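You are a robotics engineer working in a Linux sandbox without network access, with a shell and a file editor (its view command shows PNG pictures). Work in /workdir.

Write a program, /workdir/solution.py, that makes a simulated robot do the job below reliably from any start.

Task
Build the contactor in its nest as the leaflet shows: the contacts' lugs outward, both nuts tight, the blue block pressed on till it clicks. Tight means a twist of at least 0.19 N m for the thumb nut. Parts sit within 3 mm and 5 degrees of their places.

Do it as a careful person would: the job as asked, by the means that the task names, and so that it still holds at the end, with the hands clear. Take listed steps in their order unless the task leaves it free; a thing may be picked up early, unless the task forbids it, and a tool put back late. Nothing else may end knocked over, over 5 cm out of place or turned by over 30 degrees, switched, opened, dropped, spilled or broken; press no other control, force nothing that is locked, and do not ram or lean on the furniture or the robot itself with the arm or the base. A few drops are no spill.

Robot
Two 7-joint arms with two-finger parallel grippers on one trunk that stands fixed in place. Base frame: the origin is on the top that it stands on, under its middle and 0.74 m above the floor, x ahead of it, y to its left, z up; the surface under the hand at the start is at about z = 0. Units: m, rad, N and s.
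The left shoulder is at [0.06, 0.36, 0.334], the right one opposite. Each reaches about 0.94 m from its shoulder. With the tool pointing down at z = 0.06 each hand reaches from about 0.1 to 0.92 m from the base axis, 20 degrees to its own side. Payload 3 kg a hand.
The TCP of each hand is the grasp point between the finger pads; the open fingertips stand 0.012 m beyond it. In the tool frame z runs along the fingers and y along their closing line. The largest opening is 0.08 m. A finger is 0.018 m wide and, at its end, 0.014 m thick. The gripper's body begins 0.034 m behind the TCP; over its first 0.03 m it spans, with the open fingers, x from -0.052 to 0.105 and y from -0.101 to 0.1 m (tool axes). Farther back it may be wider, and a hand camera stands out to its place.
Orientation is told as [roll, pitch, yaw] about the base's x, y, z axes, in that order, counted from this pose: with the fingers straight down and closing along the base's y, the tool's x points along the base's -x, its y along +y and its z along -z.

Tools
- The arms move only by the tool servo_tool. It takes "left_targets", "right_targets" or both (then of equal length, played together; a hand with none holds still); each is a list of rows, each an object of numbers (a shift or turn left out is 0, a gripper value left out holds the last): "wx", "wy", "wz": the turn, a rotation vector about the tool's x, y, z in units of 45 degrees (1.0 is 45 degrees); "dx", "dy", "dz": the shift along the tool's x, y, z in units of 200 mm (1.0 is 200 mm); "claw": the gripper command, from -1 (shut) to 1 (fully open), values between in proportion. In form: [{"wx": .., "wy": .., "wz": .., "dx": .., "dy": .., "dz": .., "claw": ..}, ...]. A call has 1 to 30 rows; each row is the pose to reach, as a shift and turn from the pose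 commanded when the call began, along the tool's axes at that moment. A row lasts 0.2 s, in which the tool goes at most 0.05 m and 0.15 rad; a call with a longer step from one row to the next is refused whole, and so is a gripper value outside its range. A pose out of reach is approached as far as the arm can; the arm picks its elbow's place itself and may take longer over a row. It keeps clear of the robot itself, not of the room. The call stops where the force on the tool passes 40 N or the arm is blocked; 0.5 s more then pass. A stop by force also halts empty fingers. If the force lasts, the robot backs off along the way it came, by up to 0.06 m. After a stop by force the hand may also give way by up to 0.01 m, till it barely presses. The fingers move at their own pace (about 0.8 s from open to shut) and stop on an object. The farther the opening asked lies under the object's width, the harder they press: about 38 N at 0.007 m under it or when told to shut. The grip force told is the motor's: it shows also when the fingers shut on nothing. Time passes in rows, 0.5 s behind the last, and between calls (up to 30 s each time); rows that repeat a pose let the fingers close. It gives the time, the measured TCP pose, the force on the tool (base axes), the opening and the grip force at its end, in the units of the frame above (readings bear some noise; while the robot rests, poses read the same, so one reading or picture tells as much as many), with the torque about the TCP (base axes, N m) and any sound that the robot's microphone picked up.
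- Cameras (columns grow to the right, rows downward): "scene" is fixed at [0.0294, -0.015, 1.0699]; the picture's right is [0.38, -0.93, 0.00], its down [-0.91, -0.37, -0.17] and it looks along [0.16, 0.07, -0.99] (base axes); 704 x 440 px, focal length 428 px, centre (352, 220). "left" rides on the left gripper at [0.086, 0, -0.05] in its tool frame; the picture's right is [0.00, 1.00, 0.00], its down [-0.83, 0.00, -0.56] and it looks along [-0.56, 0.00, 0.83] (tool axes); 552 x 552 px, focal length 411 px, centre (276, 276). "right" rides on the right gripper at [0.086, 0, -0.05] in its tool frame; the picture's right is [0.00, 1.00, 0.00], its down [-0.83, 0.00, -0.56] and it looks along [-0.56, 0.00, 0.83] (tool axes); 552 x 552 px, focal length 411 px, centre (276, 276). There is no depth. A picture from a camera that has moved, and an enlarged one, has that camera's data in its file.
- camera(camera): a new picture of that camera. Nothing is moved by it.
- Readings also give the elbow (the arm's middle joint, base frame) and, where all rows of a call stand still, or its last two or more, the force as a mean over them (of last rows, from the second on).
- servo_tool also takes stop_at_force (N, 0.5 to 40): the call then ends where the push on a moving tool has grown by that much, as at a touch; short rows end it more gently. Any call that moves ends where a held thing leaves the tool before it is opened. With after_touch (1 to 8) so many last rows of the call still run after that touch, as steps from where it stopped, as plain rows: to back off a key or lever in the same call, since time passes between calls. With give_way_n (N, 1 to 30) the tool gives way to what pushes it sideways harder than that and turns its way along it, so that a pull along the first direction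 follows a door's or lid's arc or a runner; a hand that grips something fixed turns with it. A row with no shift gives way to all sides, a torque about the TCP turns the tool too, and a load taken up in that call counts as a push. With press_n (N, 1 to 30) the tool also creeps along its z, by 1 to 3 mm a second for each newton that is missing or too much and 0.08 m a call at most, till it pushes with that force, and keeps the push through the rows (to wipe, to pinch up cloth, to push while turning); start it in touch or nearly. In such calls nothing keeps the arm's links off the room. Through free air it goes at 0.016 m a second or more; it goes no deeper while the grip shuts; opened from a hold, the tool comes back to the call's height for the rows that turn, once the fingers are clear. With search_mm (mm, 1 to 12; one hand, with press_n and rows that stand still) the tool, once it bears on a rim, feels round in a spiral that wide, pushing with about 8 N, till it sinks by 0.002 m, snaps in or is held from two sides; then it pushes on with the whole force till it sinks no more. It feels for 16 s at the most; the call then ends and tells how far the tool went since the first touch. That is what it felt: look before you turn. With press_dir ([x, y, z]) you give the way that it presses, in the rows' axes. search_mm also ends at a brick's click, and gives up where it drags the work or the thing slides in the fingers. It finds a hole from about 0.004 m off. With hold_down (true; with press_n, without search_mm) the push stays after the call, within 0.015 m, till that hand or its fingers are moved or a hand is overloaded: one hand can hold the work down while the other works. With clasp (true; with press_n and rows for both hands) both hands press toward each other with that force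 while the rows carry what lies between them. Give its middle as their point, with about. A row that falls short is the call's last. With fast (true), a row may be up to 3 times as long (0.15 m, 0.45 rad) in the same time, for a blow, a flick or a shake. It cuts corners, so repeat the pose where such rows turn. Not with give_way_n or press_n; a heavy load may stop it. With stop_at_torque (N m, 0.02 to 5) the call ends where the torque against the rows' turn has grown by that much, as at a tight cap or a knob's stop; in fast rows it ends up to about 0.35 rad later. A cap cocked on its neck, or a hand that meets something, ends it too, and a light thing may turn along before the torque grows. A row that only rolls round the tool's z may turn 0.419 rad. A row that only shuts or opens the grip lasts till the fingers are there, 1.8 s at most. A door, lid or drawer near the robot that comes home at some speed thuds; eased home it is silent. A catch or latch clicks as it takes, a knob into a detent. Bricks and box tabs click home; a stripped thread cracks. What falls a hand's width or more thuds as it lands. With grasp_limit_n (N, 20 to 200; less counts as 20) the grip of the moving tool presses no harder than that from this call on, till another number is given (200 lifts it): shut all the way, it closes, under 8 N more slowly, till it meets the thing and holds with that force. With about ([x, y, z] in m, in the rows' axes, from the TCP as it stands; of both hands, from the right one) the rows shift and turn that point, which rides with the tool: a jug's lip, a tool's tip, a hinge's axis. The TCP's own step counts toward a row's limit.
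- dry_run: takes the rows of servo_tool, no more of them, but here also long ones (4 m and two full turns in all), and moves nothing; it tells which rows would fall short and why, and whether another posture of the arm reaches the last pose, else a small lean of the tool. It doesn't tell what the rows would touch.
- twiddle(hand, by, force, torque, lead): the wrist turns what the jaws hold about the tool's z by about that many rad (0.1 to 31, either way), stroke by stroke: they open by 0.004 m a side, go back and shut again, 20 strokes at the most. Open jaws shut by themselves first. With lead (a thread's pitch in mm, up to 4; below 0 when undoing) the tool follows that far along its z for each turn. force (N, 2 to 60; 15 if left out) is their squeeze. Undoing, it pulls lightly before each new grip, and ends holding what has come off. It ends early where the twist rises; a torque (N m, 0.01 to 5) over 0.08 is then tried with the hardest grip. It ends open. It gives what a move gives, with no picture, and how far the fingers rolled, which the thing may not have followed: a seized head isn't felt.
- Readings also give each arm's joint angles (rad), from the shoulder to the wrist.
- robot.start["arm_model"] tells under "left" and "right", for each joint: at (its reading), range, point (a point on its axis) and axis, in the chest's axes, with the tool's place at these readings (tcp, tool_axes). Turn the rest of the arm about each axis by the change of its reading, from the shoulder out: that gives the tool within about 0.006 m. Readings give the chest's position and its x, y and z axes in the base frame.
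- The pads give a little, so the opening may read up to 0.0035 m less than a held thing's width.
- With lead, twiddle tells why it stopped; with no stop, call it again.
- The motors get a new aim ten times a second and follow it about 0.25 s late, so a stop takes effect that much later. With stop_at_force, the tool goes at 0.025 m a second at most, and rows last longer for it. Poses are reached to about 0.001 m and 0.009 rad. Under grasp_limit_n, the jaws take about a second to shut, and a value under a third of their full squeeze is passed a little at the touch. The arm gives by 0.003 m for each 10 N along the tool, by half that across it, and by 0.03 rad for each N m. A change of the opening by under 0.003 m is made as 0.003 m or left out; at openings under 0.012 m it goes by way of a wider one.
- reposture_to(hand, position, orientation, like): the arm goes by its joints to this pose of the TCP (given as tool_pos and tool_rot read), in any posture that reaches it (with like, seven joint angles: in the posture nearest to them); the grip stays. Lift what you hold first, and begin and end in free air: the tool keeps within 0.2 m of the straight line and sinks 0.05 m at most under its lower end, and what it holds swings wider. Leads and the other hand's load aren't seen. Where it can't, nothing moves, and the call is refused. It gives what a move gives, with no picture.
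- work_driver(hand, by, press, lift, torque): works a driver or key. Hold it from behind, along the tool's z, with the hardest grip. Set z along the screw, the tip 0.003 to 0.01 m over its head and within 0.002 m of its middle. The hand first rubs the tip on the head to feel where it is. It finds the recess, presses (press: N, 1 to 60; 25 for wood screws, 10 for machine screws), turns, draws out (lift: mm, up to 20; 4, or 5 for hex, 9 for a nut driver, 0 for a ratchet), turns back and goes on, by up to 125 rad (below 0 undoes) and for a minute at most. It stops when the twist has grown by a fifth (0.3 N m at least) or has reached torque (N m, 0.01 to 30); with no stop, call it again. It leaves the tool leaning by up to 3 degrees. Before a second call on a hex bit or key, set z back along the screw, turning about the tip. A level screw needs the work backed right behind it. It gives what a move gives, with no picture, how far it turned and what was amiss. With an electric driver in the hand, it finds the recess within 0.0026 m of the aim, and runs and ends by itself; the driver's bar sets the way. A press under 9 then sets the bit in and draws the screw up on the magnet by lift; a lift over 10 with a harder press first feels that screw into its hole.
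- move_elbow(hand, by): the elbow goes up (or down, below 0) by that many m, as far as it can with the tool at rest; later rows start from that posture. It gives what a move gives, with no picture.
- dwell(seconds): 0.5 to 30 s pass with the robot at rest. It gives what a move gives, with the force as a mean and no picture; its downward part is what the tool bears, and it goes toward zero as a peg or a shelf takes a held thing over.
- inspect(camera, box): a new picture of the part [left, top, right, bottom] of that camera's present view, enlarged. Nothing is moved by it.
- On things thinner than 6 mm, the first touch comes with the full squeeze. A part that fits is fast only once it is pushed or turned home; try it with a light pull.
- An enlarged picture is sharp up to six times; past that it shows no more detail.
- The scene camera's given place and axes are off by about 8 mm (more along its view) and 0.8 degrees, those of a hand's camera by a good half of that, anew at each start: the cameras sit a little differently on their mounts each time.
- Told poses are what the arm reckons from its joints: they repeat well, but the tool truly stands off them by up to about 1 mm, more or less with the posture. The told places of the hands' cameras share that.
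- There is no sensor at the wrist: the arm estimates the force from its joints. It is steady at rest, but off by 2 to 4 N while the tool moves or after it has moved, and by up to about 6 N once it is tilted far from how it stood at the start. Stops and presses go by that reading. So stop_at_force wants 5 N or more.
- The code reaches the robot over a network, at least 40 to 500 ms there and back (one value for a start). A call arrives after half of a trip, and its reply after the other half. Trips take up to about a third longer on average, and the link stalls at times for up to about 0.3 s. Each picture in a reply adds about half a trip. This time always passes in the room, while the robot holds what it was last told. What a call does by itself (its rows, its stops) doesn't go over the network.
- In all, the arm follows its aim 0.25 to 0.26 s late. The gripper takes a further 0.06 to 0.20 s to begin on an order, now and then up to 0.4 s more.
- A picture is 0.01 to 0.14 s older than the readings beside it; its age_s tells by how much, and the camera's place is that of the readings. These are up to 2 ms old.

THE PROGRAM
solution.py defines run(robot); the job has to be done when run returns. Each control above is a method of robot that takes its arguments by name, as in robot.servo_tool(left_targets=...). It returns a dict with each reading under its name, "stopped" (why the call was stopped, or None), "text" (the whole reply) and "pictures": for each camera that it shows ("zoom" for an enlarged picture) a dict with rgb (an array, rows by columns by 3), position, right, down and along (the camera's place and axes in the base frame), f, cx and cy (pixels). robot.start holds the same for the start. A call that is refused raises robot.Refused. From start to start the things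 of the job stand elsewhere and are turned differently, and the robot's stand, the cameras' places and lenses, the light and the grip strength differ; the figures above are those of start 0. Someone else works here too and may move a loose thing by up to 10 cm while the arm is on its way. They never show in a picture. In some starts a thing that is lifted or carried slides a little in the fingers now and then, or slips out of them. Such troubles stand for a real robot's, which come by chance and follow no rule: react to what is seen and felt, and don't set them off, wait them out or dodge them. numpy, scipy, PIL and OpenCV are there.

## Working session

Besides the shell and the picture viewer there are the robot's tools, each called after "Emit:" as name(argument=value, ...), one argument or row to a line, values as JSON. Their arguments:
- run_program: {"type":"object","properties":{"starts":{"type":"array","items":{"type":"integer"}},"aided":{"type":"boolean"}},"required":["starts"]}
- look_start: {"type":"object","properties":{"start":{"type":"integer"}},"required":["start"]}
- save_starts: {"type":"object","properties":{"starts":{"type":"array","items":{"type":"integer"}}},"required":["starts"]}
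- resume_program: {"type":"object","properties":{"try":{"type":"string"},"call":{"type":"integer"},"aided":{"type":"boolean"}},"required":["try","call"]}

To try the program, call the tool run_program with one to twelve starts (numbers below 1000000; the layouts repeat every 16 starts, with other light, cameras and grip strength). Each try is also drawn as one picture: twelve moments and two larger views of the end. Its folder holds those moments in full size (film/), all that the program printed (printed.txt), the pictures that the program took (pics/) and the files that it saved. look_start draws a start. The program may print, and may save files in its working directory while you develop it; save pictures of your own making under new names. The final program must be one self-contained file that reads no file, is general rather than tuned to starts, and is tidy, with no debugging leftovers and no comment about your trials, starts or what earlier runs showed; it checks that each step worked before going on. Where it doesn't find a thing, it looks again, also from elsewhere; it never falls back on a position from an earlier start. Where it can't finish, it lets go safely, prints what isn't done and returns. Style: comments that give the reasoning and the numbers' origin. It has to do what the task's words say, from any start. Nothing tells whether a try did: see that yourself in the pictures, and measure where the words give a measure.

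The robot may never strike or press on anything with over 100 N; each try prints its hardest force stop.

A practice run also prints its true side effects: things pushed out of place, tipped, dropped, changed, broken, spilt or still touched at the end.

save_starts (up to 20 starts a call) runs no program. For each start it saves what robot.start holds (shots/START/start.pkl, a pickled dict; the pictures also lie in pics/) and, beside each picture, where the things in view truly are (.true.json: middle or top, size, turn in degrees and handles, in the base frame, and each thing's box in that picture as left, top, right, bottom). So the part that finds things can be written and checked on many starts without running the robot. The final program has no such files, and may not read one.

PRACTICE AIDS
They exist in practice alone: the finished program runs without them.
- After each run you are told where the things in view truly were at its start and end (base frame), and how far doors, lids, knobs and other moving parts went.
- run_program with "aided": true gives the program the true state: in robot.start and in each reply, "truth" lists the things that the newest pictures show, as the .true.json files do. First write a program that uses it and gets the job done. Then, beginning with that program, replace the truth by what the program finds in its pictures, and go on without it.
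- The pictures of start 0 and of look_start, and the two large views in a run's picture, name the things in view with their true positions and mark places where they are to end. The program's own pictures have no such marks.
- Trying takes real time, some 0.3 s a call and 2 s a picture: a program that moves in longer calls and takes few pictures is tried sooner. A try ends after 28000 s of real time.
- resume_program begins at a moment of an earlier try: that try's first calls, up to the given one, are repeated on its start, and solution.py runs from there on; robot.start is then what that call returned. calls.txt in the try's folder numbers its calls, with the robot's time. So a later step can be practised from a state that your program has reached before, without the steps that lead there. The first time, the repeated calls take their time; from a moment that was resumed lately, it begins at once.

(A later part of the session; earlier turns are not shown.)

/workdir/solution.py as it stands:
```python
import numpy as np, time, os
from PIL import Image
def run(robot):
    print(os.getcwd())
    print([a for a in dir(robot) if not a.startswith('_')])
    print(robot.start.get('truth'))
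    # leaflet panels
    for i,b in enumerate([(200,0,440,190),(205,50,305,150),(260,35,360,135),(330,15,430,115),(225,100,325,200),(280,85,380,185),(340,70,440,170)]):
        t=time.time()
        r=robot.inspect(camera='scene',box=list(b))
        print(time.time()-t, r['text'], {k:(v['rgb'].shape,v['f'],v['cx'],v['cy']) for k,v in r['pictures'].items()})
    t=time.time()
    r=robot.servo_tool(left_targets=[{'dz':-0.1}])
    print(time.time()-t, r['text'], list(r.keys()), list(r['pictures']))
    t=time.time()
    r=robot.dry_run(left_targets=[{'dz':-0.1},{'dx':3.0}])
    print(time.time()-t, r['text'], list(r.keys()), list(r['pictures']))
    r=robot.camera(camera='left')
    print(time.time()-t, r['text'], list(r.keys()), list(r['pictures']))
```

Emit:
run_program(
  starts=[7],
  aided=true,
)

```text
start 7: the program ran to its end; ended at 4 s after 10 calls; force stops 0; side effects: none; picture: runs/003_start7/film.png
truly, at the start (base frame, m): magnet coil middle [0.29, 0.213, 0.014], turned 29.0 degrees; return spring middle [0.144, 0.272, 0.007], turned 133.0 degrees; contact carrier middle [0.138, 0.17, 0.02], turned 20.0 degrees; contact bridge middle [0.191, -0.173, 0.006], turned 18.0 degrees; contact bridge middle [0.459, -0.131, 0.006], turned -51.0 degrees; contact bridge middle [0.444, 0.089, 0.006], turned 93.0 degrees; terminal rail middle [0.262, 0.373, 0.011], turned -90.0 degrees; fixed contact middle [0.201, -0.01, 0.01], turned -168.0 degrees; fixed contact middle [0.507, -0.352, 0.01], turned -89.0 degrees; fixed contact middle [0.445, 0.017, 0.01], turned -165.0 degrees; terminal rail middle [0.416, 0.394, 0.011], turned -160.0 degrees; fixed contact middle [0.387, -0.165, 0.01], turned 0.0 degrees; fixed contact middle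 [0.384, 0.069, 0.01], turned 1.0 degrees; fixed contact middle [0.15, 0.097, 0.01], turned 130.0 degrees; arc chute middle [0.439, 0.185, 0.02], turned -78.0 degrees; thumb nut middle [0.213, -0.102, 0.007], turned -96.0 degrees
truly, at the end (base frame, m): magnet coil middle [0.29, 0.213, 0.014], turned 29.0 degrees; return spring middle [0.144, 0.272, 0.007], turned 133.0 degrees; contact carrier middle [0.138, 0.17, 0.02], turned 20.0 degrees; contact bridge middle [0.191, -0.173, 0.006], turned 18.0 degrees; contact bridge middle [0.459, -0.131, 0.006], turned -51.0 degrees; contact bridge middle [0.444, 0.089, 0.006], turned 93.0 degrees; terminal rail middle [0.262, 0.373, 0.011], turned -90.0 degrees; fixed contact middle [0.201, -0.01, 0.01], turned -168.0 degrees; fixed contact middle [0.507, -0.352, 0.01], turned -89.0 degrees; fixed contact middle [0.445, 0.017, 0.01], turned -165.0 degrees; terminal rail middle [0.416, 0.394, 0.011], turned -160.0 degrees; fixed contact middle [0.387, -0.165, 0.01], turned 0.0 degrees; fixed contact middle [0.384, 0.069, 0.01], turned 1.0 degrees; fixed contact middle [0.15, 0.097, 0.01], turned 130.0 degrees; arc chute middle [0.439, 0.185, 0.02], turned -78.0 degrees; thumb nut middle [0.213, -0.102, 0.007], turned -96.0 degrees
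007], 'size': [0.025, 0.024, 0.014], 'yaw': -96.0, 'tilt': 0, 'foot_top_z': [0.0, 0.014]}]
0.5060737133026123 2.32 times; it has an f, cx and cy of its own {'zoom': ((440, 704, 3), 1172.3, 426.1, 509.5)}
0.440030574798584 4.40 times; it has an f, cx and cy of its own {'zoom': ((440, 704, 3), 2227.3, 778.8, 748.0)}
0.3956453800201416 4.40 times; it has an f, cx and cy of its own {'zoom': ((440, 704, 3), 2227.3, 536.8, 814.0)}
0.3836860656738281 4.40 times; it has an f, cx and cy of its own {'zoom': ((440, 704, 3), 2227.3, 228.8, 902.0)}
0.3891315460205078 4.40 times; it has an f, cx and cy of its own {'zoom': ((440, 704, 3), 2227.3, 690.8, 528.0)}
0.3772909641265869 4.40 times; it has an f, cx and cy of its own {'zoom': ((440, 704, 3), 2227.3, 448.8, 594.0)}
0.3567357063293457 4.40 times; it has an f, cx and cy of its own {'zoom': ((440, 704, 3), 2227.3, 184.8, 660.0)}
0.34240102767944336 time: 3.1
left_tool_pos: [0.6158, 0.2418, 0.3616]
left_tool_rot: [0.0, 0.0, 0.0]
left_wrist_force: [0.5, -0.8, 2.6]
left_ft_torque: [0.29, 0.09, -0.04]
left_opening: 0.08
left_grasp_force: 0.1
left_joint angles: [0.126, 0.04, 0.084, 1.943, -0.003, 1.159, 0.211]
left_elbow: [0.1531, 0.3409, 0.646]
right_tool_pos: [0.5899, -0.2949, 0.345]
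right_tool_rot: [0.0, 0.0, 0.0]
right_wrist_force: [0.1, 0.0, 0.0]
right_ft_torque: [-0.01, 0.02, -0.01]
right_opening: 0.08
right_grasp_force: 0.1
right_joint angles: [0.084, -0.051, 0.038, 2.096, 0.002, 1.096, 0.12]
right_elbow: [0.126, -0.3509, 0.654]
left joints allow a turn about the tool's z of: [3.84, -1.745]
chest position: [-0.0, -0.0, 0.3339]
chest axes: [[1.0, 0.0, 0.0], [0.0, 1.0, 0.0], [0.0, 0.0, 1.0]] ['stopped', 'text', 'time', 'left_tool_pos', 'left_tool_rot', 'left_wrist_force', 'left_ft_torque', 'left_opening', 'left_grasp_force', 'left_joint angles', 'left_elbow', 'right_tool_pos', 'right_tool_rot', 'right_wrist_force', 'right_ft_torque', 'right_opening', 'right_grasp_force', 'right_joint angles', 'right_elbow', "left joints allow a turn about the tool's z of", 'chest position', 'chest axes', 'truth', 'pictures'] []
0.4145040512084961 left hand would fall short: row 2 (row 2: the arm would meet the robot's body; short by 0.056 m and 0.0 rad; no clear posture reaches the last pose from here; it does with the tool turned by [0.192, 0.192, 0.0] rad about the base axes) ['stopped', 'text', 'left hand would fall short', 'truth', 'pictures'] []
0.7752339839935303 taken ['stopped', 'text', 'taken', 'truth', 'pictures'] ['left']
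```

```bash
cd /workdir; ls -R runs/003_start7; head -c 600 runs/003_start7/printed.txt; cat runs/003_start7/calls.txt; python3 -c "
from PIL import Image; import glob, numpy as np
f=sorted(glob.glob('runs/003_start7/pics/*zoom*.png')); print(f)
I=[np.array(Image.open(x).convert('RGB'))[:,130:574] for x in f[1:]]
Image.fromarray(np.vstack([np.hstack(I[:3]),np.hstack(I[3:6])])).save('view/a.png')"
```

```text
runs/003_start7:
calls.txt
film
film.png
pics
printed.txt
solution.py

runs/003_start7/film:
00_0s.png
01_0s.png
02_0s.png
03_0s.png
04_0s.png
05_0s.png
06_4s.png
07_4s.png
08_4s.png
09_4s.png
10_4s.png
11_4s.png

runs/003_start7/pics:
000_left.json
000_left.png
000_right.json
000_right.png
000_scene.json
000_scene.png
001_zoom.json
001_zoom.png
002_zoom.json
002_zoom.png
003_zoom.json
003_zoom.png
004_zoom.json
004_zoom.png
005_zoom.json
005_zoom.png
006_zoom.json
006_zoom.png
007_zoom.json
007_zoom.png
010_left.json
010_left.png
/workdir/runs/003_start7
['Refused', 'start']
[{'name': 'magnet coil', 'centre': [0.29, 0.213, 0.014], 'size': [0.042, 0.042, 0.028], 'yaw': 29.0, 'tilt': 0, 'foot_top_z': [0.0, 0.028]}, {'name': 'return spring', 'centre': [0.144, 0.272, 0.007], 'size': [0.032, 0.031, 0.014], 'yaw': 133.0, 'tilt': 0, 'foot_top_z': [0.0, 0.014]}, {'name': 'contact carrier', 'centre': [0.138, 0.17, 0.02], 'size': [0.1, 0.02, 0.04], 'yaw': 20.0, 'tilt': 0, 'foot_top_z': [0.0, 0.04]}, {'name': 'contact bridge', 'centre': [0.191, -0.173, 0.006], 'size': [0.016, 0.046, 0.011], 'yaw': 18.0, 'tilt': 0, 'foot_top_z': [1 0.1 s inspect
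2 0.5 s inspect
3 0.8 s inspect
4 1.1 s inspect
5 1.5 s inspect
6 1.8 s inspect
7 2.1 s inspect
8 3.1 s servo_tool
9 3.3 s dry_run
10 3.6 s camera
['runs/003_start7/pics/001_zoom.png', 'runs/003_start7/pics/002_zoom.png', 'runs/003_start7/pics/003_zoom.png', 'runs/003_start7/pics/004_zoom.png', 'runs/003_start7/pics/005_zoom.png', 'runs/003_start7/pics/006_zoom.png', 'runs/003_start7/pics/007_zoom.png']
```

View /workdir/view/a.png

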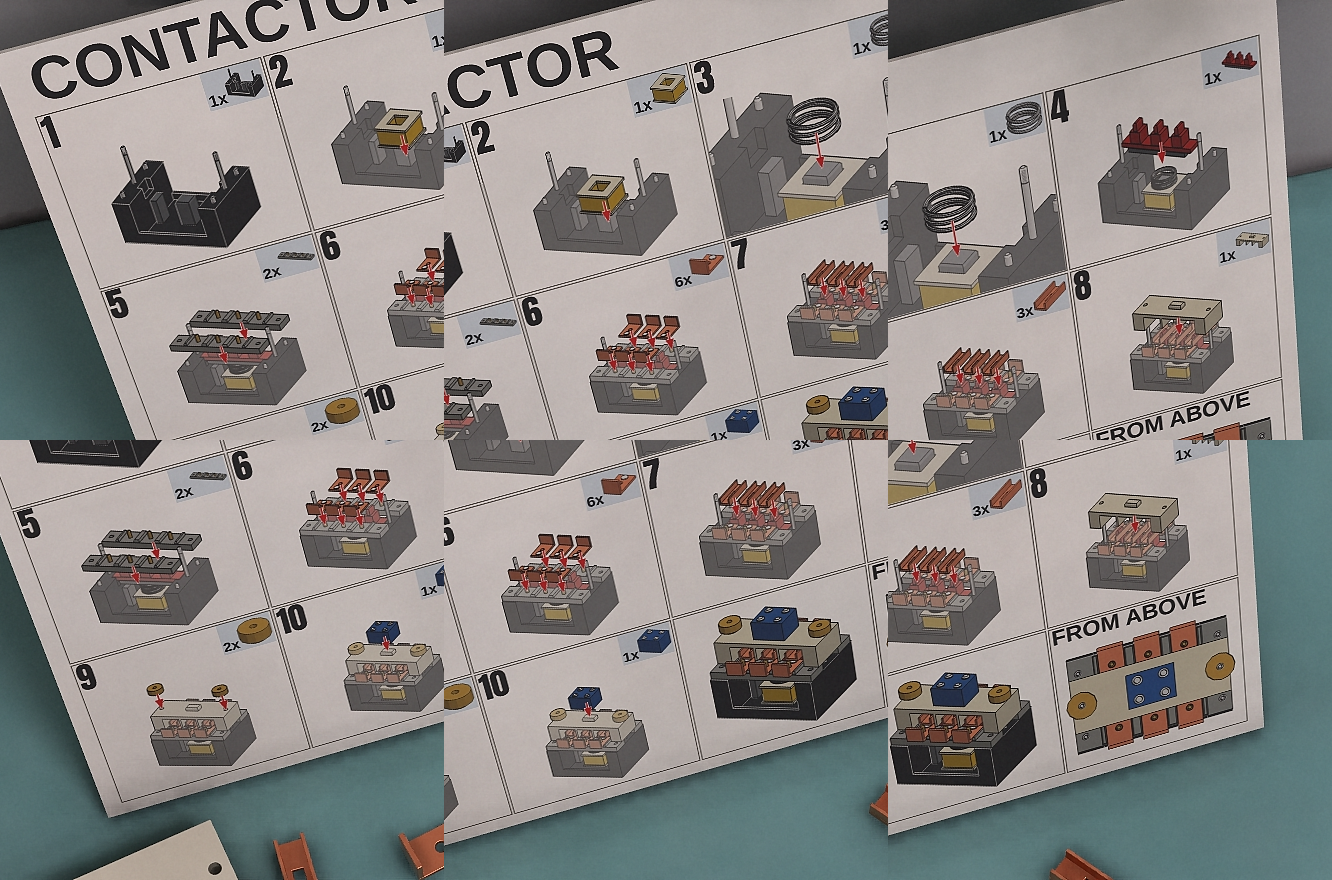

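```bash
cd /workdir; cat > dev/xlib.py <<'E'
import numpy as np, time, os, pickle, json
from scipy.spatial.transform import Rotation as Rot
R0=np.diag([-1.,1,-1])
CAM_T=np.array([0.086,0,-0.05])
CAM_R=np.array([[0,1,0],[-0.8263,0,-0.5633],[-0.5633,0,0.8263]]).T
def Rz(a): return Rot.from_euler('z',a).as_matrix()
def Ry(a): return Rot.from_euler('y',a).as_matrix()
class X:
    def __init__(s,robot):
        s.r=robot; s.s=dict(robot.start); s.log=[]
    def up(s,r):
        s.s.update({k:v for k,v in r.items() if k!='pictures'}); return r
    def pose(s,h):
        return np.array(s.s[h+'_tool_pos']), Rot.from_euler('xyz',s.s[h+'_tool_rot']).as_matrix()@R0
    def rows(s,h,p,R,claw=None,step=0.048,astep=0.145,via=None):
        p0,Q=s.pose(h); d=Q.T@(np.array(p)-p0); w=Rot.from_matrix(Q.T@R).as_rotvec()
        n=max(1,int(np.ceil(max(np.linalg.norm(d)/step,np.linalg.norm(w)/astep))))
        out=[]
        for i in range(1,n+1):
            a=i/n; r=dict(zip(('dx','dy','dz'),map(float,a*d/0.2))); r.update(zip(('wx','wy','wz'),map(float,a*w/(np.pi/4))))
            if claw is not None: r['claw']=claw
            out.append(r)
        return out
    def go(s,h,p,R,claw=None,step=0.048,**kw):
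        rows=s.rows(h,p,R,claw,step)
        r=s.up(s.r.servo_tool(**{h+'_targets':rows},**kw))
        q,Q=s.pose(h)
        e=np.linalg.norm(q-p); a=Rot.from_matrix(Q.T@R).magnitude()
        if r['stopped'] or e>0.003 or a>0.02: print('GO',h,np.round(p,3),'err',round(e,4),round(a,3),r['stopped'])
        return r
    def snap(s,h,tag,box=None):
        if box is None: r=s.r.camera(camera=h); p=r['pictures'][h]
        else: r=s.r.inspect(camera=h,box=[int(b) for b in box]); p=r['pictures']['zoom']
        p=dict(p); p['tag']=tag; p['hand']=h
        if h!='scene': p['tool']=s.pose(h); p['q']=s.s[h+'_joint angles']; p['opening']=s.s[h+'_opening']
        s.log.append(p); return p
    def viewpose(s,tgt,yaw,dist,pitch=0.):
        R=Rz(yaw)@Ry(pitch)@R0
        al=R@CAM_R[:,2]
        return np.array(tgt)-dist*al-R@CAM_T, R
    def save(s,name='log.pkl'):
        pickle.dump(s.log,open(name,'wb'))
E
cat > dev/e1.py <<'E'
def run(robot):
    x=X(robot); h='left'
    B=np.array([0.29,0.03,0.04])
    p,R=x.pose(h)
    x.go(h,[0.4,0.2,0.34],R)
    for yaw in [0,-45,-90,-135,-90,0,45,90]:
        p,R=x.viewpose(B,np.radians(yaw),0.27)
        x.go(h,p,R); print(yaw,x.s['left_joint angles'],x.s.get("left joints allow a turn about the tool's z of"))
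        x.snap(h,f'base{yaw}')
        x.snap(h,f'base{yaw}z',[126,126,426,426])
    x.save()
E
cat dev/xlib.py dev/e1.py > solution.py
```

```text
(no output)
```

Emit:
run_program(
  starts=[7],
)

```text
start 7: the program ran to its end; ended at 23 s after 25 calls; force stops 0; side effects: none; picture: runs/004_start7/film.png
truly, at the start (base frame, m): magnet coil middle [0.29, 0.213, 0.014], turned 29.0 degrees; return spring middle [0.144, 0.272, 0.007], turned 133.0 degrees; contact carrier middle [0.138, 0.17, 0.02], turned 20.0 degrees; contact bridge middle [0.191, -0.173, 0.006], turned 18.0 degrees; contact bridge middle [0.459, -0.131, 0.006], turned -51.0 degrees; contact bridge middle [0.444, 0.089, 0.006], turned 93.0 degrees; terminal rail middle [0.262, 0.373, 0.011], turned -90.0 degrees; fixed contact middle [0.201, -0.01, 0.01], turned -168.0 degrees; fixed contact middle [0.507, -0.352, 0.01], turned -89.0 degrees; fixed contact middle [0.445, 0.017, 0.01], turned -165.0 degrees; terminal rail middle [0.416, 0.394, 0.011], turned -160.0 degrees; fixed contact middle [0.387, -0.165, 0.01], turned 0.0 degrees; fixed contact middle [0.384, 0.069, 0.01], turned 1.0 degrees; fixed contact middle [0.15, 0.097, 0.01], turned 130.0 degrees; arc chute middle [0.439, 0.185, 0.02], turned -78.0 degrees; thumb nut middle [0.213, -0.102, 0.007], turned -96.0 degrees
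truly, at the end (base frame, m): magnet coil middle [0.29, 0.213, 0.014], turned 29.0 degrees; return spring middle [0.144, 0.272, 0.007], turned 133.0 degrees; contact carrier middle [0.138, 0.17, 0.02], turned 20.0 degrees; contact bridge middle [0.444, 0.089, 0.006], turned 93.0 degrees; terminal rail middle [0.262, 0.373, 0.011], turned -90.0 degrees; fixed contact middle [0.201, -0.01, 0.01], turned -168.0 degrees; fixed contact middle [0.507, -0.352, 0.01], turned -89.0 degrees; fixed contact middle [0.445, 0.017, 0.01], turned -165.0 degrees; terminal rail middle [0.416, 0.394, 0.011], turned -160.0 degrees; fixed contact middle [0.387, -0.165, 0.01], turned 0.0 degrees; fixed contact middle [0.384, 0.069, 0.01], turned 1.0 degrees; fixed contact middle [0.15, 0.097, 0.01], turned 130.0 degrees; arc chute middle [0.439, 0.185, 0.02], turned -78.0 degrees; thumb nut middle [0.213, -0.102, 0.007], turned -96.0 degrees; thumb nut middle [0.394, -0.074, 0.007], turned 47.0 degrees; auxiliary block middle [0.232, -0.335, 0.013], turned 68.0 degrees
0 [0.517, -0.424, 0.646, 2.773, 0.367, 0.75, 0.845] [5.585, -1.745]
-45 [0.649, -0.489, 0.391, 2.871, 0.276, 0.744, 0.003] [4.538, -2.618]
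-90 [0.7, -0.417, 0.173, 2.838, 0.103, 0.721, -0.791] [3.665, -3.491]
-135 [0.784, -0.264, 0.012, 2.704, 0.007, 0.702, -1.571] [2.793, -4.363]
-90 [0.7, -0.424, 0.176, 2.848, 0.108, 0.705, -0.782] [3.665, -3.491]
0 [0.539, -0.419, 0.616, 2.772, 0.363, 0.756, 0.84] [5.585, -1.745]
45 [0.309, -0.281, 0.834, 2.625, 0.318, 0.733, 1.67] [5.585, -0.873]
90 [-0.4, -0.585, 1.443, 2.457, 0.752, 0.927, 2.07] [6.109, -0.175]
```

```bash
cd /workdir; cat > dev/sheet.py <<'E'
import sys,pickle,numpy as np,cv2
from PIL import Image
def sheet(ims,out,cols=3,size=None):
    ims=[cv2.resize(i,(size,size*i.shape[0]//i.shape[1]),interpolation=cv2.INTER_AREA if size<i.shape[1] else cv2.INTER_CUBIC) if size else i for i in ims]
    H=max(i.shape[0] for i in ims);W=max(i.shape[1] for i in ims)
    rows=(len(ims)+cols-1)//cols
    S=np.zeros((rows*H,cols*W,3),np.uint8)
    for k,i in enumerate(ims):
        S[k//cols*H:k//cols*H+i.shape[0],k%cols*W:k%cols*W+i.shape[1]]=i
    Image.fromarray(S).save(out)
def gam(im,g): return (255*(im/255.)**g).astype(np.uint8)
if __name__=='__main__':
    L=pickle.load(open(sys.argv[1],'rb'))
    idx=eval(sys.argv[2]); g=float(sys.argv[4]) if len(sys.argv)>4 else 1
    ims=[]
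    for i in idx:
        im=gam(L[i]['rgb'],g).copy(); cv2.putText(im,f"{i} {L[i]['tag']}",(5,15),0,0.5,(255,255,0),1); ims.append(im)
    sheet(ims,'view/a.png',int(sys.argv[3]),int(sys.argv[5]) if len(sys.argv)>5 else None)
E
python3 dev/sheet.py runs/004_start7/log.pkl "[0,1,3,5,7,15]" 3 0.6
```

```text
(no output)
```

View /workdir/view/a.png

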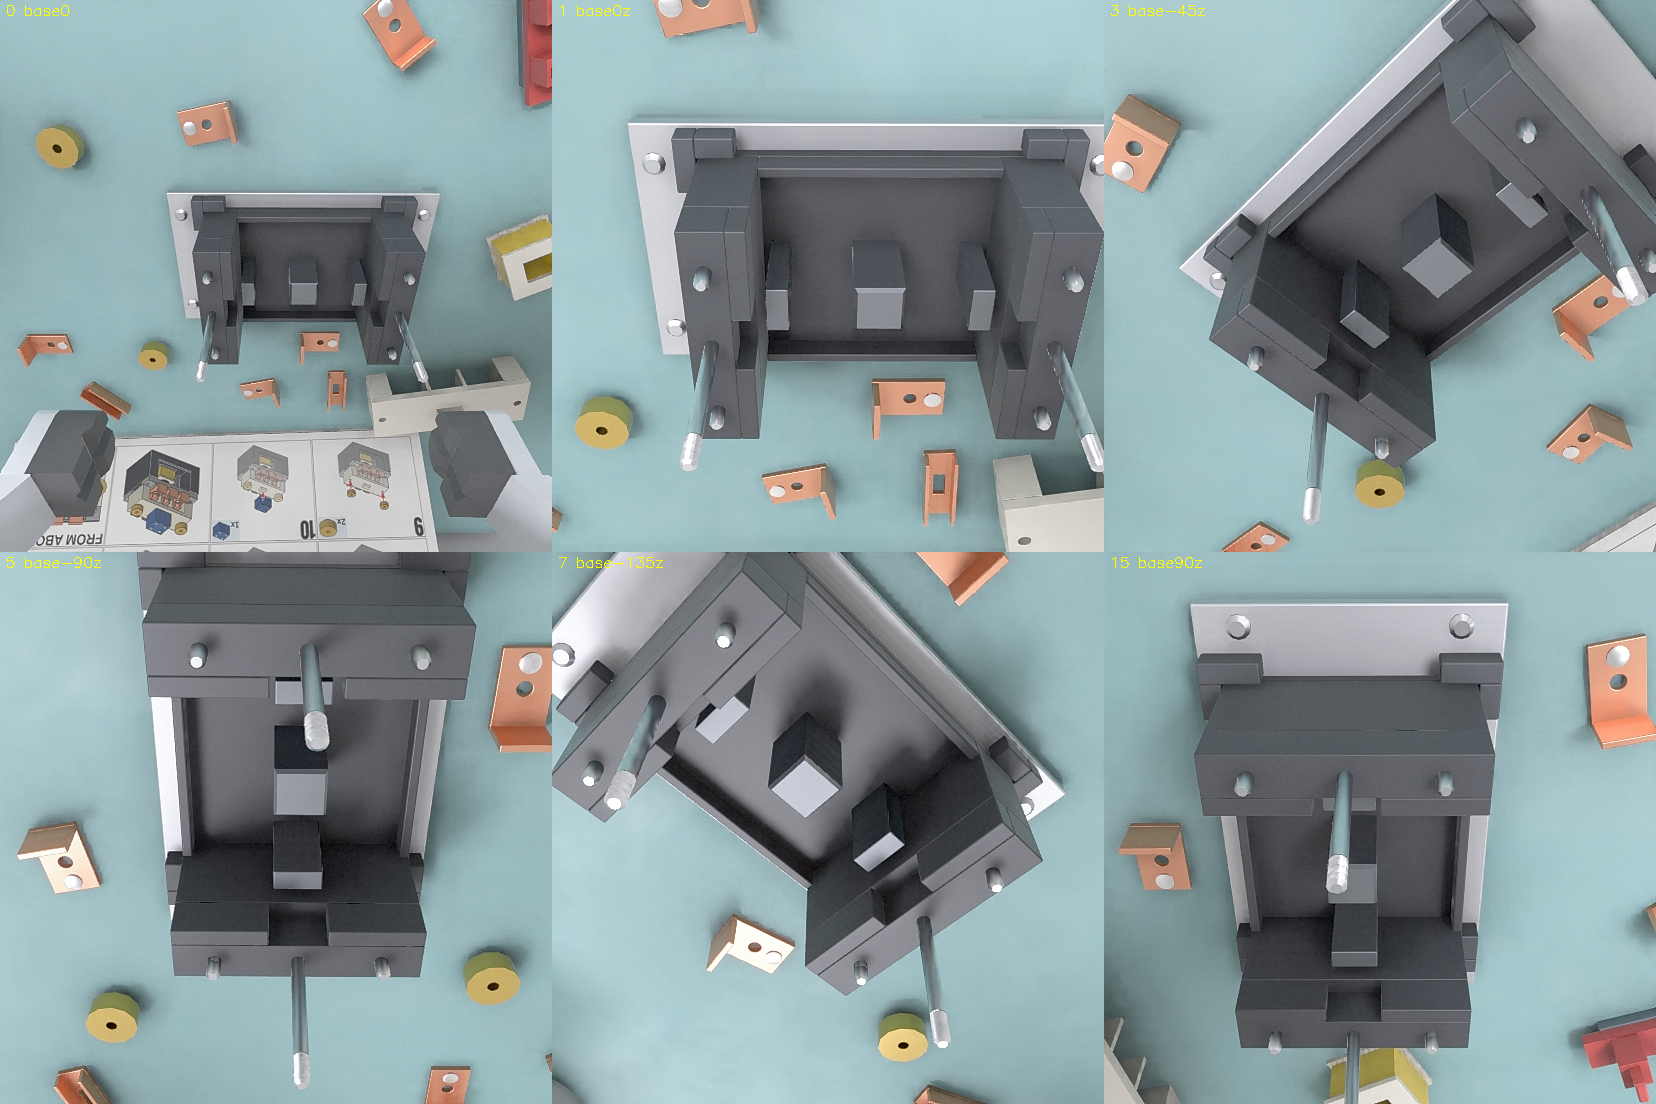

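```bash
cd /workdir; cat > dev/e2.py <<'E'
def run(robot):
    x=X(robot)
    def tour(h,name,c,size,yaws,extra):
        for yaw,pitch,dist in [(y,0,0.27) for y in yaws]+extra:
            p,R=x.viewpose(c,np.radians(yaw),dist,np.radians(pitch))
            try: x.go(h,p,R)
            except robot.Refused as e: print(e); continue
            half=max(46,411*size/dist/2+14)
            x.snap(h,f'{name} {yaw} {pitch}',[276-half,276-half,276+half,276+half])
    h='left'
    x.go(h,[0.4,0.25,0.34],R0)
    tour(h,'coil',[0.29,0.213,0.014],0.065,[0,-60,-120,60],[(0,30,0.27),(-60,-25,0.36)])
    tour(h,'chute',[0.439,0.185,0.02],0.145,[-78,-30,10,50],[(10,30,0.3),(10,-20,0.36)])
    tour(h,'rail',[0.416,0.394,0.011],0.14,[20,-25,-70,-110],[(-70,30,0.27),(-70,-25,0.36)])
    tour(h,'contact',[0.201,-0.01,0.01],0.045,[-120,-78,-30,12],[(-78,30,0.3),(-78,-25,0.38)])
    tour(h,'bridge',[0.191,-0.173,0.006],0.05,[-120,-72,-30,18],[(-72,30,0.3),(-72,-25,0.38)])
    tour(h,'nut',[0.213,-0.102,0.007],0.03,[-120,-72,-30,18],[(-72,30,0.3),(-72,-25,0.38)])
    x.go(h,[0.45,0.5,0.4],R0)
    h='right'
    x.go(h,[0.4,-0.25,0.34],R0)
    tour(h,'block',[0.232,-0.335,0.013],0.06,[-22,20,68,110],[(110,30,0.3)])
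    tour(h,'baseR',[0.29,0.03,0.04],0.19,[-30,20,68,110,150],[(20,30,0.33),(90,-25,0.4)])
    tour(h,'carrier',[0.138,0.17,0.02],0.115,[150,110,65,20],[(110,30,0.3),(110,-25,0.38)])
    tour(h,'spring',[0.144,0.272,0.007],0.04,[150,110,65],[(110,30,0.3),(110,-25,0.38)])
    x.save()
E
cat dev/xlib.py dev/e2.py > solution.py
```

```text
(no output)
```

Emit:
run_program(
  starts=[7],
  aided=true,
)

```text
start 7: the program ran to its end; ended at 117 s after 121 calls; force stops 0; side effects: none; picture: runs/005_start7/film.png
truly, at the start (base frame, m): magnet coil middle [0.29, 0.213, 0.014], turned 29.0 degrees; return spring middle [0.144, 0.272, 0.007], turned 133.0 degrees; contact carrier middle [0.138, 0.17, 0.02], turned 20.0 degrees; contact bridge middle [0.191, -0.173, 0.006], turned 18.0 degrees; contact bridge middle [0.459, -0.131, 0.006], turned -51.0 degrees; contact bridge middle [0.444, 0.089, 0.006], turned 93.0 degrees; terminal rail middle [0.262, 0.373, 0.011], turned -90.0 degrees; fixed contact middle [0.201, -0.01, 0.01], turned -168.0 degrees; fixed contact middle [0.507, -0.352, 0.01], turned -89.0 degrees; fixed contact middle [0.445, 0.017, 0.01], turned -165.0 degrees; terminal rail middle [0.416, 0.394, 0.011], turned -160.0 degrees; fixed contact middle [0.387, -0.165, 0.01], turned 0.0 degrees; fixed contact middle [0.384, 0.069, 0.01], turned 1.0 degrees; fixed contact middle [0.15, 0.097, 0.01], turned 130.0 degrees; arc chute middle [0.439, 0.185, 0.02], turned -78.0 degrees; thumb nut middle [0.213, -0.102, 0.007], turned -96.0 degrees
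truly, at the end (base frame, m): magnet coil middle [0.29, 0.213, 0.014], turned 29.0 degrees; return spring middle [0.144, 0.272, 0.007], turned 133.0 degrees; contact carrier middle [0.138, 0.17, 0.02], turned 20.0 degrees; contact bridge middle [0.459, -0.131, 0.006], turned -51.0 degrees; terminal rail middle [0.262, 0.373, 0.011], turned -90.0 degrees; fixed contact middle [0.507, -0.352, 0.01], turned -89.0 degrees; fixed contact middle [0.445, 0.017, 0.01], turned -165.0 degrees; terminal rail middle [0.416, 0.394, 0.011], turned -160.0 degrees; fixed contact middle [0.15, 0.097, 0.01], turned 130.0 degrees; thumb nut middle [0.213, -0.102, 0.007], turned -96.0 degrees; auxiliary block middle [0.232, -0.335, 0.013], turned 68.0 degrees; magnet frame middle [0.3, 0.05, 0.063], turned -90.0 degrees; leaflet middle [0.609, -0.027, 0.133], turned -87.0 degrees
GO left [0.224 0.213 0.187] err 0.0379 0.008 None
GO left [0.257 0.27  0.187] err 0.0556 0.979 None
GO left [0.257 0.156 0.187] err 0.0635 1.525 None
GO left [0.319 0.213 0.197] err 0.0284 2.554 None
GO left [0.185 0.395 0.189] err 0.1987 2.476 None
GO left [0.354 0.371 0.184] err 0.2458 0.392 None
GO left [0.356 0.422 0.184] err 0.2905 0.697 None
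GO left [0.393 0.456 0.184] err 0.3348 1.411 None
GO left [0.439 0.456 0.184] err 0.3537 2.075 None
GO left [0.234 0.047 0.183] err 0.3485 0.604 None
GO left [0.187 0.055 0.183] err 0.3525 0.337 None
GO left [0.144 0.023 0.183] err 0.3958 1.055 None
GO left [ 0.136 -0.024  0.183] err 0.44 1.762 None
GO left [ 0.207 -0.036  0.223] err 0.4292 0.815 None
GO left [0.154 0.213 0.195] err 0.2233 0.24 None
GO left [ 0.224 -0.116  0.179] err 0.4971 0.618 None
GO left [ 0.171 -0.11   0.179] err 0.5001 0.388 None
GO left [ 0.134 -0.14   0.179] err 0.5374 1.042 None
GO left [ 0.128 -0.193  0.179] err 0.5881 1.853 None
GO left [ 0.199 -0.199  0.219] err 0.5768 0.834 None
GO left [0.121 0.043 0.191] err 0.3714 0.315 None
GO left [ 0.246 -0.045  0.18 ] err 0.4156 0.628 None
GO left [ 0.193 -0.039  0.18 ] err 0.4208 0.38 None
GO left [ 0.156 -0.069  0.18 ] err 0.4601 1.034 None
GO left [ 0.15  -0.122  0.18 ] err 0.5127 1.853 None
GO left [ 0.221 -0.128  0.22 ] err 0.5022 0.834 None
GO left [0.143 0.114 0.192] err 0.2992 0.315 None
GO right [ 0.171 -0.31   0.186] err 0.1191 0.166 None
GO right [ 0.17  -0.358  0.186] err 0.1379 0.567 None
GO right [ 0.207 -0.396  0.186] err 0.1426 1.405 None
GO right [ 0.255 -0.397  0.186] err 0.1308 2.138 None
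GO right [ 0.223 -0.31   0.226] err 0.0259 0.917 None
GO right [0.233 0.063 0.213] err 0.1494 0.631 None
GO right [0.228 0.007 0.213] err 0.0108 0.027 None
GO right [0.313 0.038 0.283] err 0.0678 1.773 None
GO right [ 0.29  -0.215  0.235] err 0.0266 0.083 None
GO right [0.195 0.137 0.193] err 0.1248 0.379 None
GO right [0.161 0.108 0.193] err 0.114 0.369 None
GO right [0.11  0.11  0.193] err 0.151 1.127 None
GO right [0.076 0.147 0.193] err 0.1997 1.899 None
GO right [0.129 0.195 0.233] err 0.2038 0.735 None
GO right [0.201 0.239 0.18 ] err 0.1886 0.547 None
GO right [0.167 0.21  0.18 ] err 0.1647 0.378 None
GO right [0.116 0.212 0.18 ] err 0.1866 1.059 None
GO right [0.135 0.297 0.22 ] err 0.2578 0.852 None
```

```bash
cd /workdir; python3 -c "
import pickle,numpy as np
L=pickle.load(open('runs/005_start7/log.pkl','rb'))
for i,p in enumerate(L):
    if i<16 or i>35: print(i,p['tag'],p['tool'][0],p['q'])
"
```

```text
0 coil 0 0 [0.2522 0.2173 0.2119] [-0.353, -1.717, 1.185, 3.03, 1.197, 1.763, -0.246]
1 coil -60 0 [0.2528 0.22   0.2105] [-0.361, -1.724, 1.192, 3.033, 1.204, 1.77, -0.328]
2 coil -120 0 [0.3237 0.2707 0.1873] [-0.599, -1.152, 1.168, 2.979, 1.112, 1.223, -2.538]
3 coil 60 0 [0.2906 0.2096 0.1875] [-0.045, -0.803, 0.829, 3.032, 0.752, 0.89, -3.646]
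4 coil 0 30 [0.2927 0.2081 0.1883] [0.016, -0.75, 0.74, 3.033, 0.675, 0.845, -3.637]
5 coil -60 -25 [0.2846 0.2234 0.1889] [-0.206, -0.951, 0.937, 3.033, 0.922, 1.077, -3.648]
6 chute -78 0 [0.4259 0.25   0.1928] [-0.993, -0.958, 1.351, 2.667, 1.084, 1.129, -1.831]
7 chute -30 0 [0.3809 0.218  0.1934] [-0.782, -1.094, 1.307, 2.759, 1.15, 1.216, -0.913]
8 chute 10 0 [0.3737 0.1738 0.1929] [-0.756, -1.211, 1.354, 2.702, 1.22, 1.335, -0.143]
9 chute 50 0 [0.3964 0.1347 0.1933] [-0.803, -1.086, 1.408, 2.587, 1.175, 1.244, 0.653]
10 chute 10 30 [0.4664 0.1892 0.233 ] [-1.484, -0.651, 1.639, 2.145, 0.721, 1.613, -0.061]
11 chute 10 -20 [0.2473 0.1505 0.2119] [0.079, -1.728, 1.4, 3.035, 1.292, 1.412, 0.358]
12 rail 20 0 [0.2489 0.1509 0.2121] [0.066, -1.723, 1.396, 3.033, 1.29, 1.412, 0.349]
13 rail -25 0 [0.2505 0.1528 0.2121] [0.052, -1.716, 1.389, 3.032, 1.286, 1.412, 0.335]
14 rail -70 0 [0.2514 0.1542 0.2118] [0.042, -1.723, 1.389, 3.033, 1.293, 1.424, 0.305]
15 rail -110 0 [0.2539 0.1557 0.2118] [0.035, -1.719, 1.391, 3.033, 1.295, 1.415, 0.279]
36 block -22 0 [ 0.2668 -0.2846  0.2516] [-0.562, -1.639, 0.941, 3.033, 0.948, 1.709, -0.255]
37 block 20 0 [ 0.2668 -0.2846  0.2517] [-0.562, -1.639, 0.941, 3.032, 0.948, 1.709, -0.255]
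38 block 68 0 [ 0.2668 -0.2846  0.2517] [-0.562, -1.639, 0.941, 3.032, 0.948, 1.709, -0.255]
39 block 110 0 [ 0.2668 -0.2846  0.2517] [-0.562, -1.639, 0.941, 3.032, 0.948, 1.709, -0.255]
40 block 110 30 [ 0.2428 -0.2977  0.2372] [-0.37, -1.723, 1.15, 3.033, 0.819, 1.707, -1.325]
41 baseR -30 0 [ 0.2383 -0.0859  0.2229] [-0.34, -1.422, 1.258, 2.674, 1.1, 1.676, 0.01]
42 baseR 20 0 [ 0.2282 -0.0033  0.2145] [0.976, -0.267, 0.161, 2.695, 0.065, 0.728, 0.754]
43 baseR 68 0 [ 0.2647 -0.0313  0.2133] [1.025, -0.291, -0.01, 2.733, -0.007, 0.698, -0.171]
44 baseR 110 0 [ 0.313  -0.0323  0.2129] [1.065, -0.209, -0.155, 2.646, -0.047, 0.707, -0.969]
45 baseR 150 0 [ 0.3473 -0.003   0.2134] [1.107, -0.087, -0.215, 2.512, -0.028, 0.71, -1.703]
46 baseR 20 30 [0.3397 0.0063 0.2293] [2.443, -0.452, -1.466, 2.351, -0.557, 1.075, -0.763]
47 baseR 90 -25 [ 0.2949 -0.1887  0.2341] [1.314, -1.368, -1.192, 3.033, -1.004, 1.066, -0.475]
48 carrier 150 0 [0.2321 0.0186 0.2071] [2.407, -0.874, -1.368, 2.632, -1.016, 0.927, -0.443]
49 carrier 110 0 [0.231  0.0193 0.2072] [2.41, -0.873, -1.37, 2.632, -1.018, 0.923, -0.44]
50 carrier 65 0 [0.2302 0.0196 0.2067] [2.412, -0.869, -1.368, 2.634, -1.016, 0.92, -0.429]
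51 carrier 20 0 [0.229  0.02   0.2069] [2.412, -0.866, -1.367, 2.635, -1.016, 0.916, -0.419]
52 carrier 110 30 [0.2291 0.02   0.2068] [2.412, -0.866, -1.367, 2.635, -1.016, 0.916, -0.419]
53 carrier 110 -25 [ 0.2166 -0.0441  0.2055] [1.965, -0.969, -1.326, 2.936, -1.056, 0.607, -0.29]
54 spring 150 0 [0.2112 0.0514 0.1972] [2.498, -0.803, -1.478, 2.635, -0.976, 0.672, -0.353]
55 spring 110 0 [0.2105 0.0521 0.197 ] [2.501, -0.801, -1.48, 2.635, -0.977, 0.667, -0.347]
56 spring 65 0 [0.2105 0.0521 0.197 ] [2.501, -0.801, -1.48, 2.635, -0.977, 0.667, -0.349]
57 spring 110 30 [0.2105 0.0521 0.197 ] [2.501, -0.801, -1.48, 2.635, -0.977, 0.667, -0.349]
58 spring 110 -25 [0.2224 0.058  0.1924] [2.485, -0.745, -1.566, 2.669, -1.035, 0.431, -0.136]
```

View /workdir/runs/005_start7/film.png

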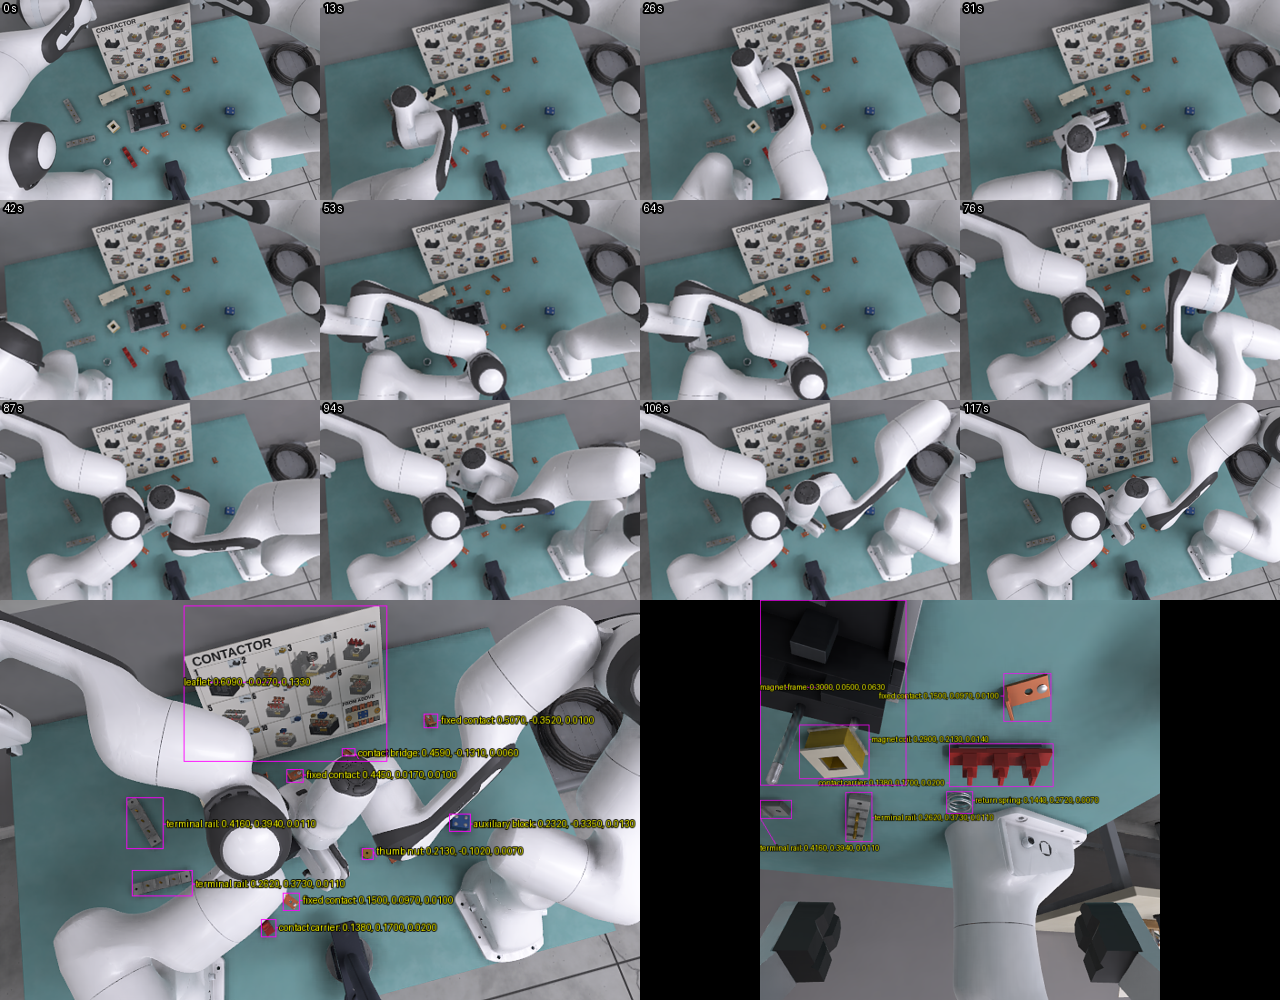

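```bash
cd /workdir; cat >> dev/xlib.py <<'E'
QLO=np.array([-2.86234,-1.72788,-2.86234,0.10472,-2.86234,-0.57596,-3.64774]); QHI=np.array([2.86234,1.72788,2.86234,3.03687,2.86234,3.12414,2.07694])
SH=np.array([0.06,-0.36,0.334]); MIR=np.diag([1.,-1,1])
def rz(a): c,s=np.cos(a),np.sin(a); return np.array([[c,-s,0],[s,c,0],[0,0,1]])
def ry(a): c,s=np.cos(a),np.sin(a); return np.array([[c,0,s],[0,1,0],[-s,0,c]])
UP=np.array([0.0825,0,0.316]); FO=np.array([-0.0825,0,0.384])
def fk(h,q):
    R3=rz(q[0])@ry(q[1])@rz(q[2]); E=SH+R3@UP; R4=R3@ry(q[3]); W=E+R4@FO
    R6=R4@rz(q[4])@ry(q[5]); R=R6@rz(q[6]); p=W+R6@[-0.088,0,0.207]
    return (MIR@p,MIR@R@MIR) if h=='left' else (p,R)
def ik(h,p,R,q7s=np.arange(-3.6,2.05,0.05)):
    if h=='left': p,R=MIR@p,MIR@R@MIR
    out=[]; a,b=np.linalg.norm(UP),np.linalg.norm(FO)
    for q7 in q7s:
        R6=R@rz(-q7); W=p-R6@[-0.088,0,0.207]; d=np.linalg.norm(SH-W)
        c=(d*d-a*a-b*b)/(2*a*b)
        if abs(c)>1: continue
        q4=np.arccos(c)+np.arctan2(UP[0],UP[2])-np.arctan2(FO[0],FO[2])
        v4=-(FO+ry(-q4)@UP); v6=R6.T@(SH-W)
        m=np.hypot(v6[0],v6[2])
        if abs(v4[2])>m: continue
        for sg in (1,-1):
            q6=np.arctan2(-v6[0],v6[2])+sg*np.arccos(v4[2]/m); q6=(q6+1.8)%(2*np.pi)-1.8
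            v5=ry(q6)@v6
            q5=(np.arctan2(v4[1],v4[0])-np.arctan2(v5[1],v5[0])+np.pi)%(2*np.pi)-np.pi
            R3=R6@ry(-q6)@rz(-q5)@ry(-q4)
            for s2 in (1,-1):
                q=np.array([np.arctan2(s2*R3[1,2],s2*R3[0,2]),s2*np.arccos(np.clip(R3[2,2],-1,1)),np.arctan2(s2*R3[2,1],-s2*R3[2,0]),q4,q5,q6,q7])
                if (q>QLO).all() and (q<QHI).all(): out.append(q)
    return np.array(out).reshape(-1,7)
def bestq(h,p,R):
    Q=ik(h,np.array(p),R)
    Q=Q[(Q>QLO+0.08).all(1)&(Q<QHI-0.08).all(1)]
    if not len(Q): return None
    return Q[np.argmin(Q[:,2]**2+Q[:,4]**2)]
def euler(R): return [float(a) for a in Rot.from_matrix(R@R0.T).as_euler('xyz')]
def rp(s,h,p,R,q=None):
    if q is None: q=bestq(h,p,R)
    if q is None: print('no ik',h,np.round(p,3)); return None
    try: r=s.up(s.r.reposture_to(hand=h,position=[float(a) for a in p],orientation=euler(R),like=[float(a) for a in q]))
    except s.r.Refused as e: print('refused',h,np.round(p,3),np.round(q,2),e); return None
    a,A=s.pose(h)
    if r['stopped'] or np.abs(q-r[h+'_joint angles']).max()>0.05 or np.linalg.norm(a-p)>0.002: print('rp',h,np.round(q,2),np.round(r[h+'_joint angles']-q,2),np.round(a-p,4),r['stopped'])
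    return r
X.rp=rp
E
cat > dev/t.py <<'E'
exec(open('dev/xlib.py').read())
np.set_printoptions(precision=4,suppress=True)
L=pickle.load(open('runs/005_start7/log.pkl','rb'))
for p in L[::6]:
    a,A=fk(p['hand'],p['q']); Q=ik(p['hand'],*p['tool'],[p['q'][6]])
    print(a-p['tool'][0],Rot.from_matrix(A.T@p['tool'][1]).as_rotvec(), np.abs(Q-p['q']).max(1).min() if len(Q) else None, p['tool'][1].T@(np.array(p['position'])-p['tool'][0]))
for s in range(16):
    t=json.load(open(f'shots/{s}/pics/000_scene.true.json'))['things']
    o=[]
    for x in t:
        c=np.array(x['centre'][:2]); l=np.linalg.norm(c-[.06,.36]); r=np.linalg.norm(c-[.06,-.36])
        if not(0.3<l<0.77 or 0.3<r<0.77) or min(l,r)<0.18 or np.linalg.norm(c)<0.14: o.append(f"{x['name'].split()[1]}({c[0]},{c[1]};l{l:.2f},r{r:.2f})")
    print(s,*o)
E
python3 dev/t.py
```

```text
[-0.0001  0.0004  0.0001] [-0.001  -0.0001  0.0028] 0.005207487955687817 [ 0.0855 -0.0009 -0.0504]
[-0.0001  0.0001  0.    ] [ 0.0011 -0.0002 -0.0011] 0.003233100343680073 [ 0.085   0.0007 -0.0504]
[ 0.      0.0003 -0.0001] [-0.0003  0.0001  0.0014] 0.005180224300727065 [ 0.0857 -0.0007 -0.0501]
[-0.0003 -0.0004  0.0002] [0.0007 0.0018 0.001 ] 0.011108460496399797 [ 0.085   0.0007 -0.0501]
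[-0.0003  0.0001 -0.0002] [-0.0004  0.0003  0.0007] None [ 0.0852  0.0003 -0.0501]
[-0.0002  0.0001  0.    ] [ 0.0011  0.0002 -0.0005] None [ 0.0852  0.0006 -0.0498]
[-0.0001 -0.0001 -0.0002] [-0.0002 -0.0016 -0.0008] 0.0010841837962962675 [ 0.0866 -0.0004 -0.0515]
[0.     0.0003 0.0002] [ 0.0007 -0.0002  0.0001] 0.001996075107597667 [ 0.0868 -0.0001 -0.0512]
[ 0.0001 -0.0001  0.0002] [-0.0008  0.0016 -0.0014] 0.002368685994994957 [ 0.0864  0.0013 -0.051 ]
[-0.0002 -0.0002  0.0001] [ 0.     -0.0008  0.0017] 0.0021441096945334914 [ 0.0866  0.0011 -0.0513]
0 carrier(0.239,0.444;l0.20,r0.82) contact(0.12,0.059;l0.31,r0.42) contact(0.181,-0.248;l0.62,r0.16) nut(0.097,-0.078;l0.44,r0.28)
1 spring(0.124,-0.029;l0.39,r0.34) rail(0.271,0.403;l0.22,r0.79) contact(0.084,-0.107;l0.47,r0.25) contact(0.208,-0.404;l0.78,r0.15)
2 carrier(0.108,0.214;l0.15,r0.58) bridge(0.188,-0.266;l0.64,r0.16) rail(0.227,0.334;l0.17,r0.71) contact(0.136,0.015;l0.35,r0.38)
3 carrier(0.121,-0.027;l0.39,r0.34) bridge(0.217,-0.407;l0.78,r0.16)
4 contact(0.191,-0.314;l0.69,r0.14) rail(0.216,0.421;l0.17,r0.80) contact(0.132,0.039;l0.33,r0.41) nut(0.086,-0.197;l0.56,r0.17)
5 spring(0.106,-0.236;l0.60,r0.13) carrier(0.111,0.067;l0.30,r0.43) bridge(0.228,-0.349;l0.73,r0.17) bridge(0.3,-0.472;l0.87,r0.26) nut(0.23,-0.509;l0.89,r0.23)
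6 coil(0.027,0.215;l0.15,r0.58)
7 spring(0.144,0.272;l0.12,r0.64)
8 carrier(0.181,0.353;l0.12,r0.72) bridge(0.147,-0.234;l0.60,r0.15) bridge(0.074,-0.091;l0.45,r0.27)
9 rail(0.138,0.201;l0.18,r0.57) contact(0.19,-0.439;l0.81,r0.15) block(0.348,-0.427;l0.84,r0.30)
10 nut(0.302,-0.379;l0.78,r0.24) block(0.228,-0.354;l0.73,r0.17)
11 bridge(0.207,-0.283;l0.66,r0.17) contact(0.113,0.035;l0.33,r0.40) rail(0.076,0.225;l0.14,r0.59) contact(0.125,-0.042;l0.41,r0.32) nut(0.256,-0.448;l0.83,r0.21)
12 coil(0.227,0.343;l0.17,r0.72) carrier(0.26,0.523;l0.26,r0.91) bridge(0.01,-0.087;l0.45,r0.28) nut(0.116,-0.009;l0.37,r0.36)
13 carrier(0.097,0.189;l0.17,r0.55) contact(0.111,-0.051;l0.41,r0.31) contact(0.128,0.038;l0.33,r0.40) contact(0.16,-0.246;l0.61,r0.15) contact(0.235,-0.433;l0.81,r0.19)
14 spring(0.192,0.367;l0.13,r0.74) bridge(0.116,0.012;l0.35,r0.38) rail(0.276,0.483;l0.25,r0.87) rail(0.326,0.375;l0.27,r0.78)
15 bridge(0.114,0.047;l0.32,r0.41) rail(0.275,0.529;l0.27,r0.91) rail(0.166,0.243;l0.16,r0.61) nut(0.136,-0.009;l0.38,r0.36)
```

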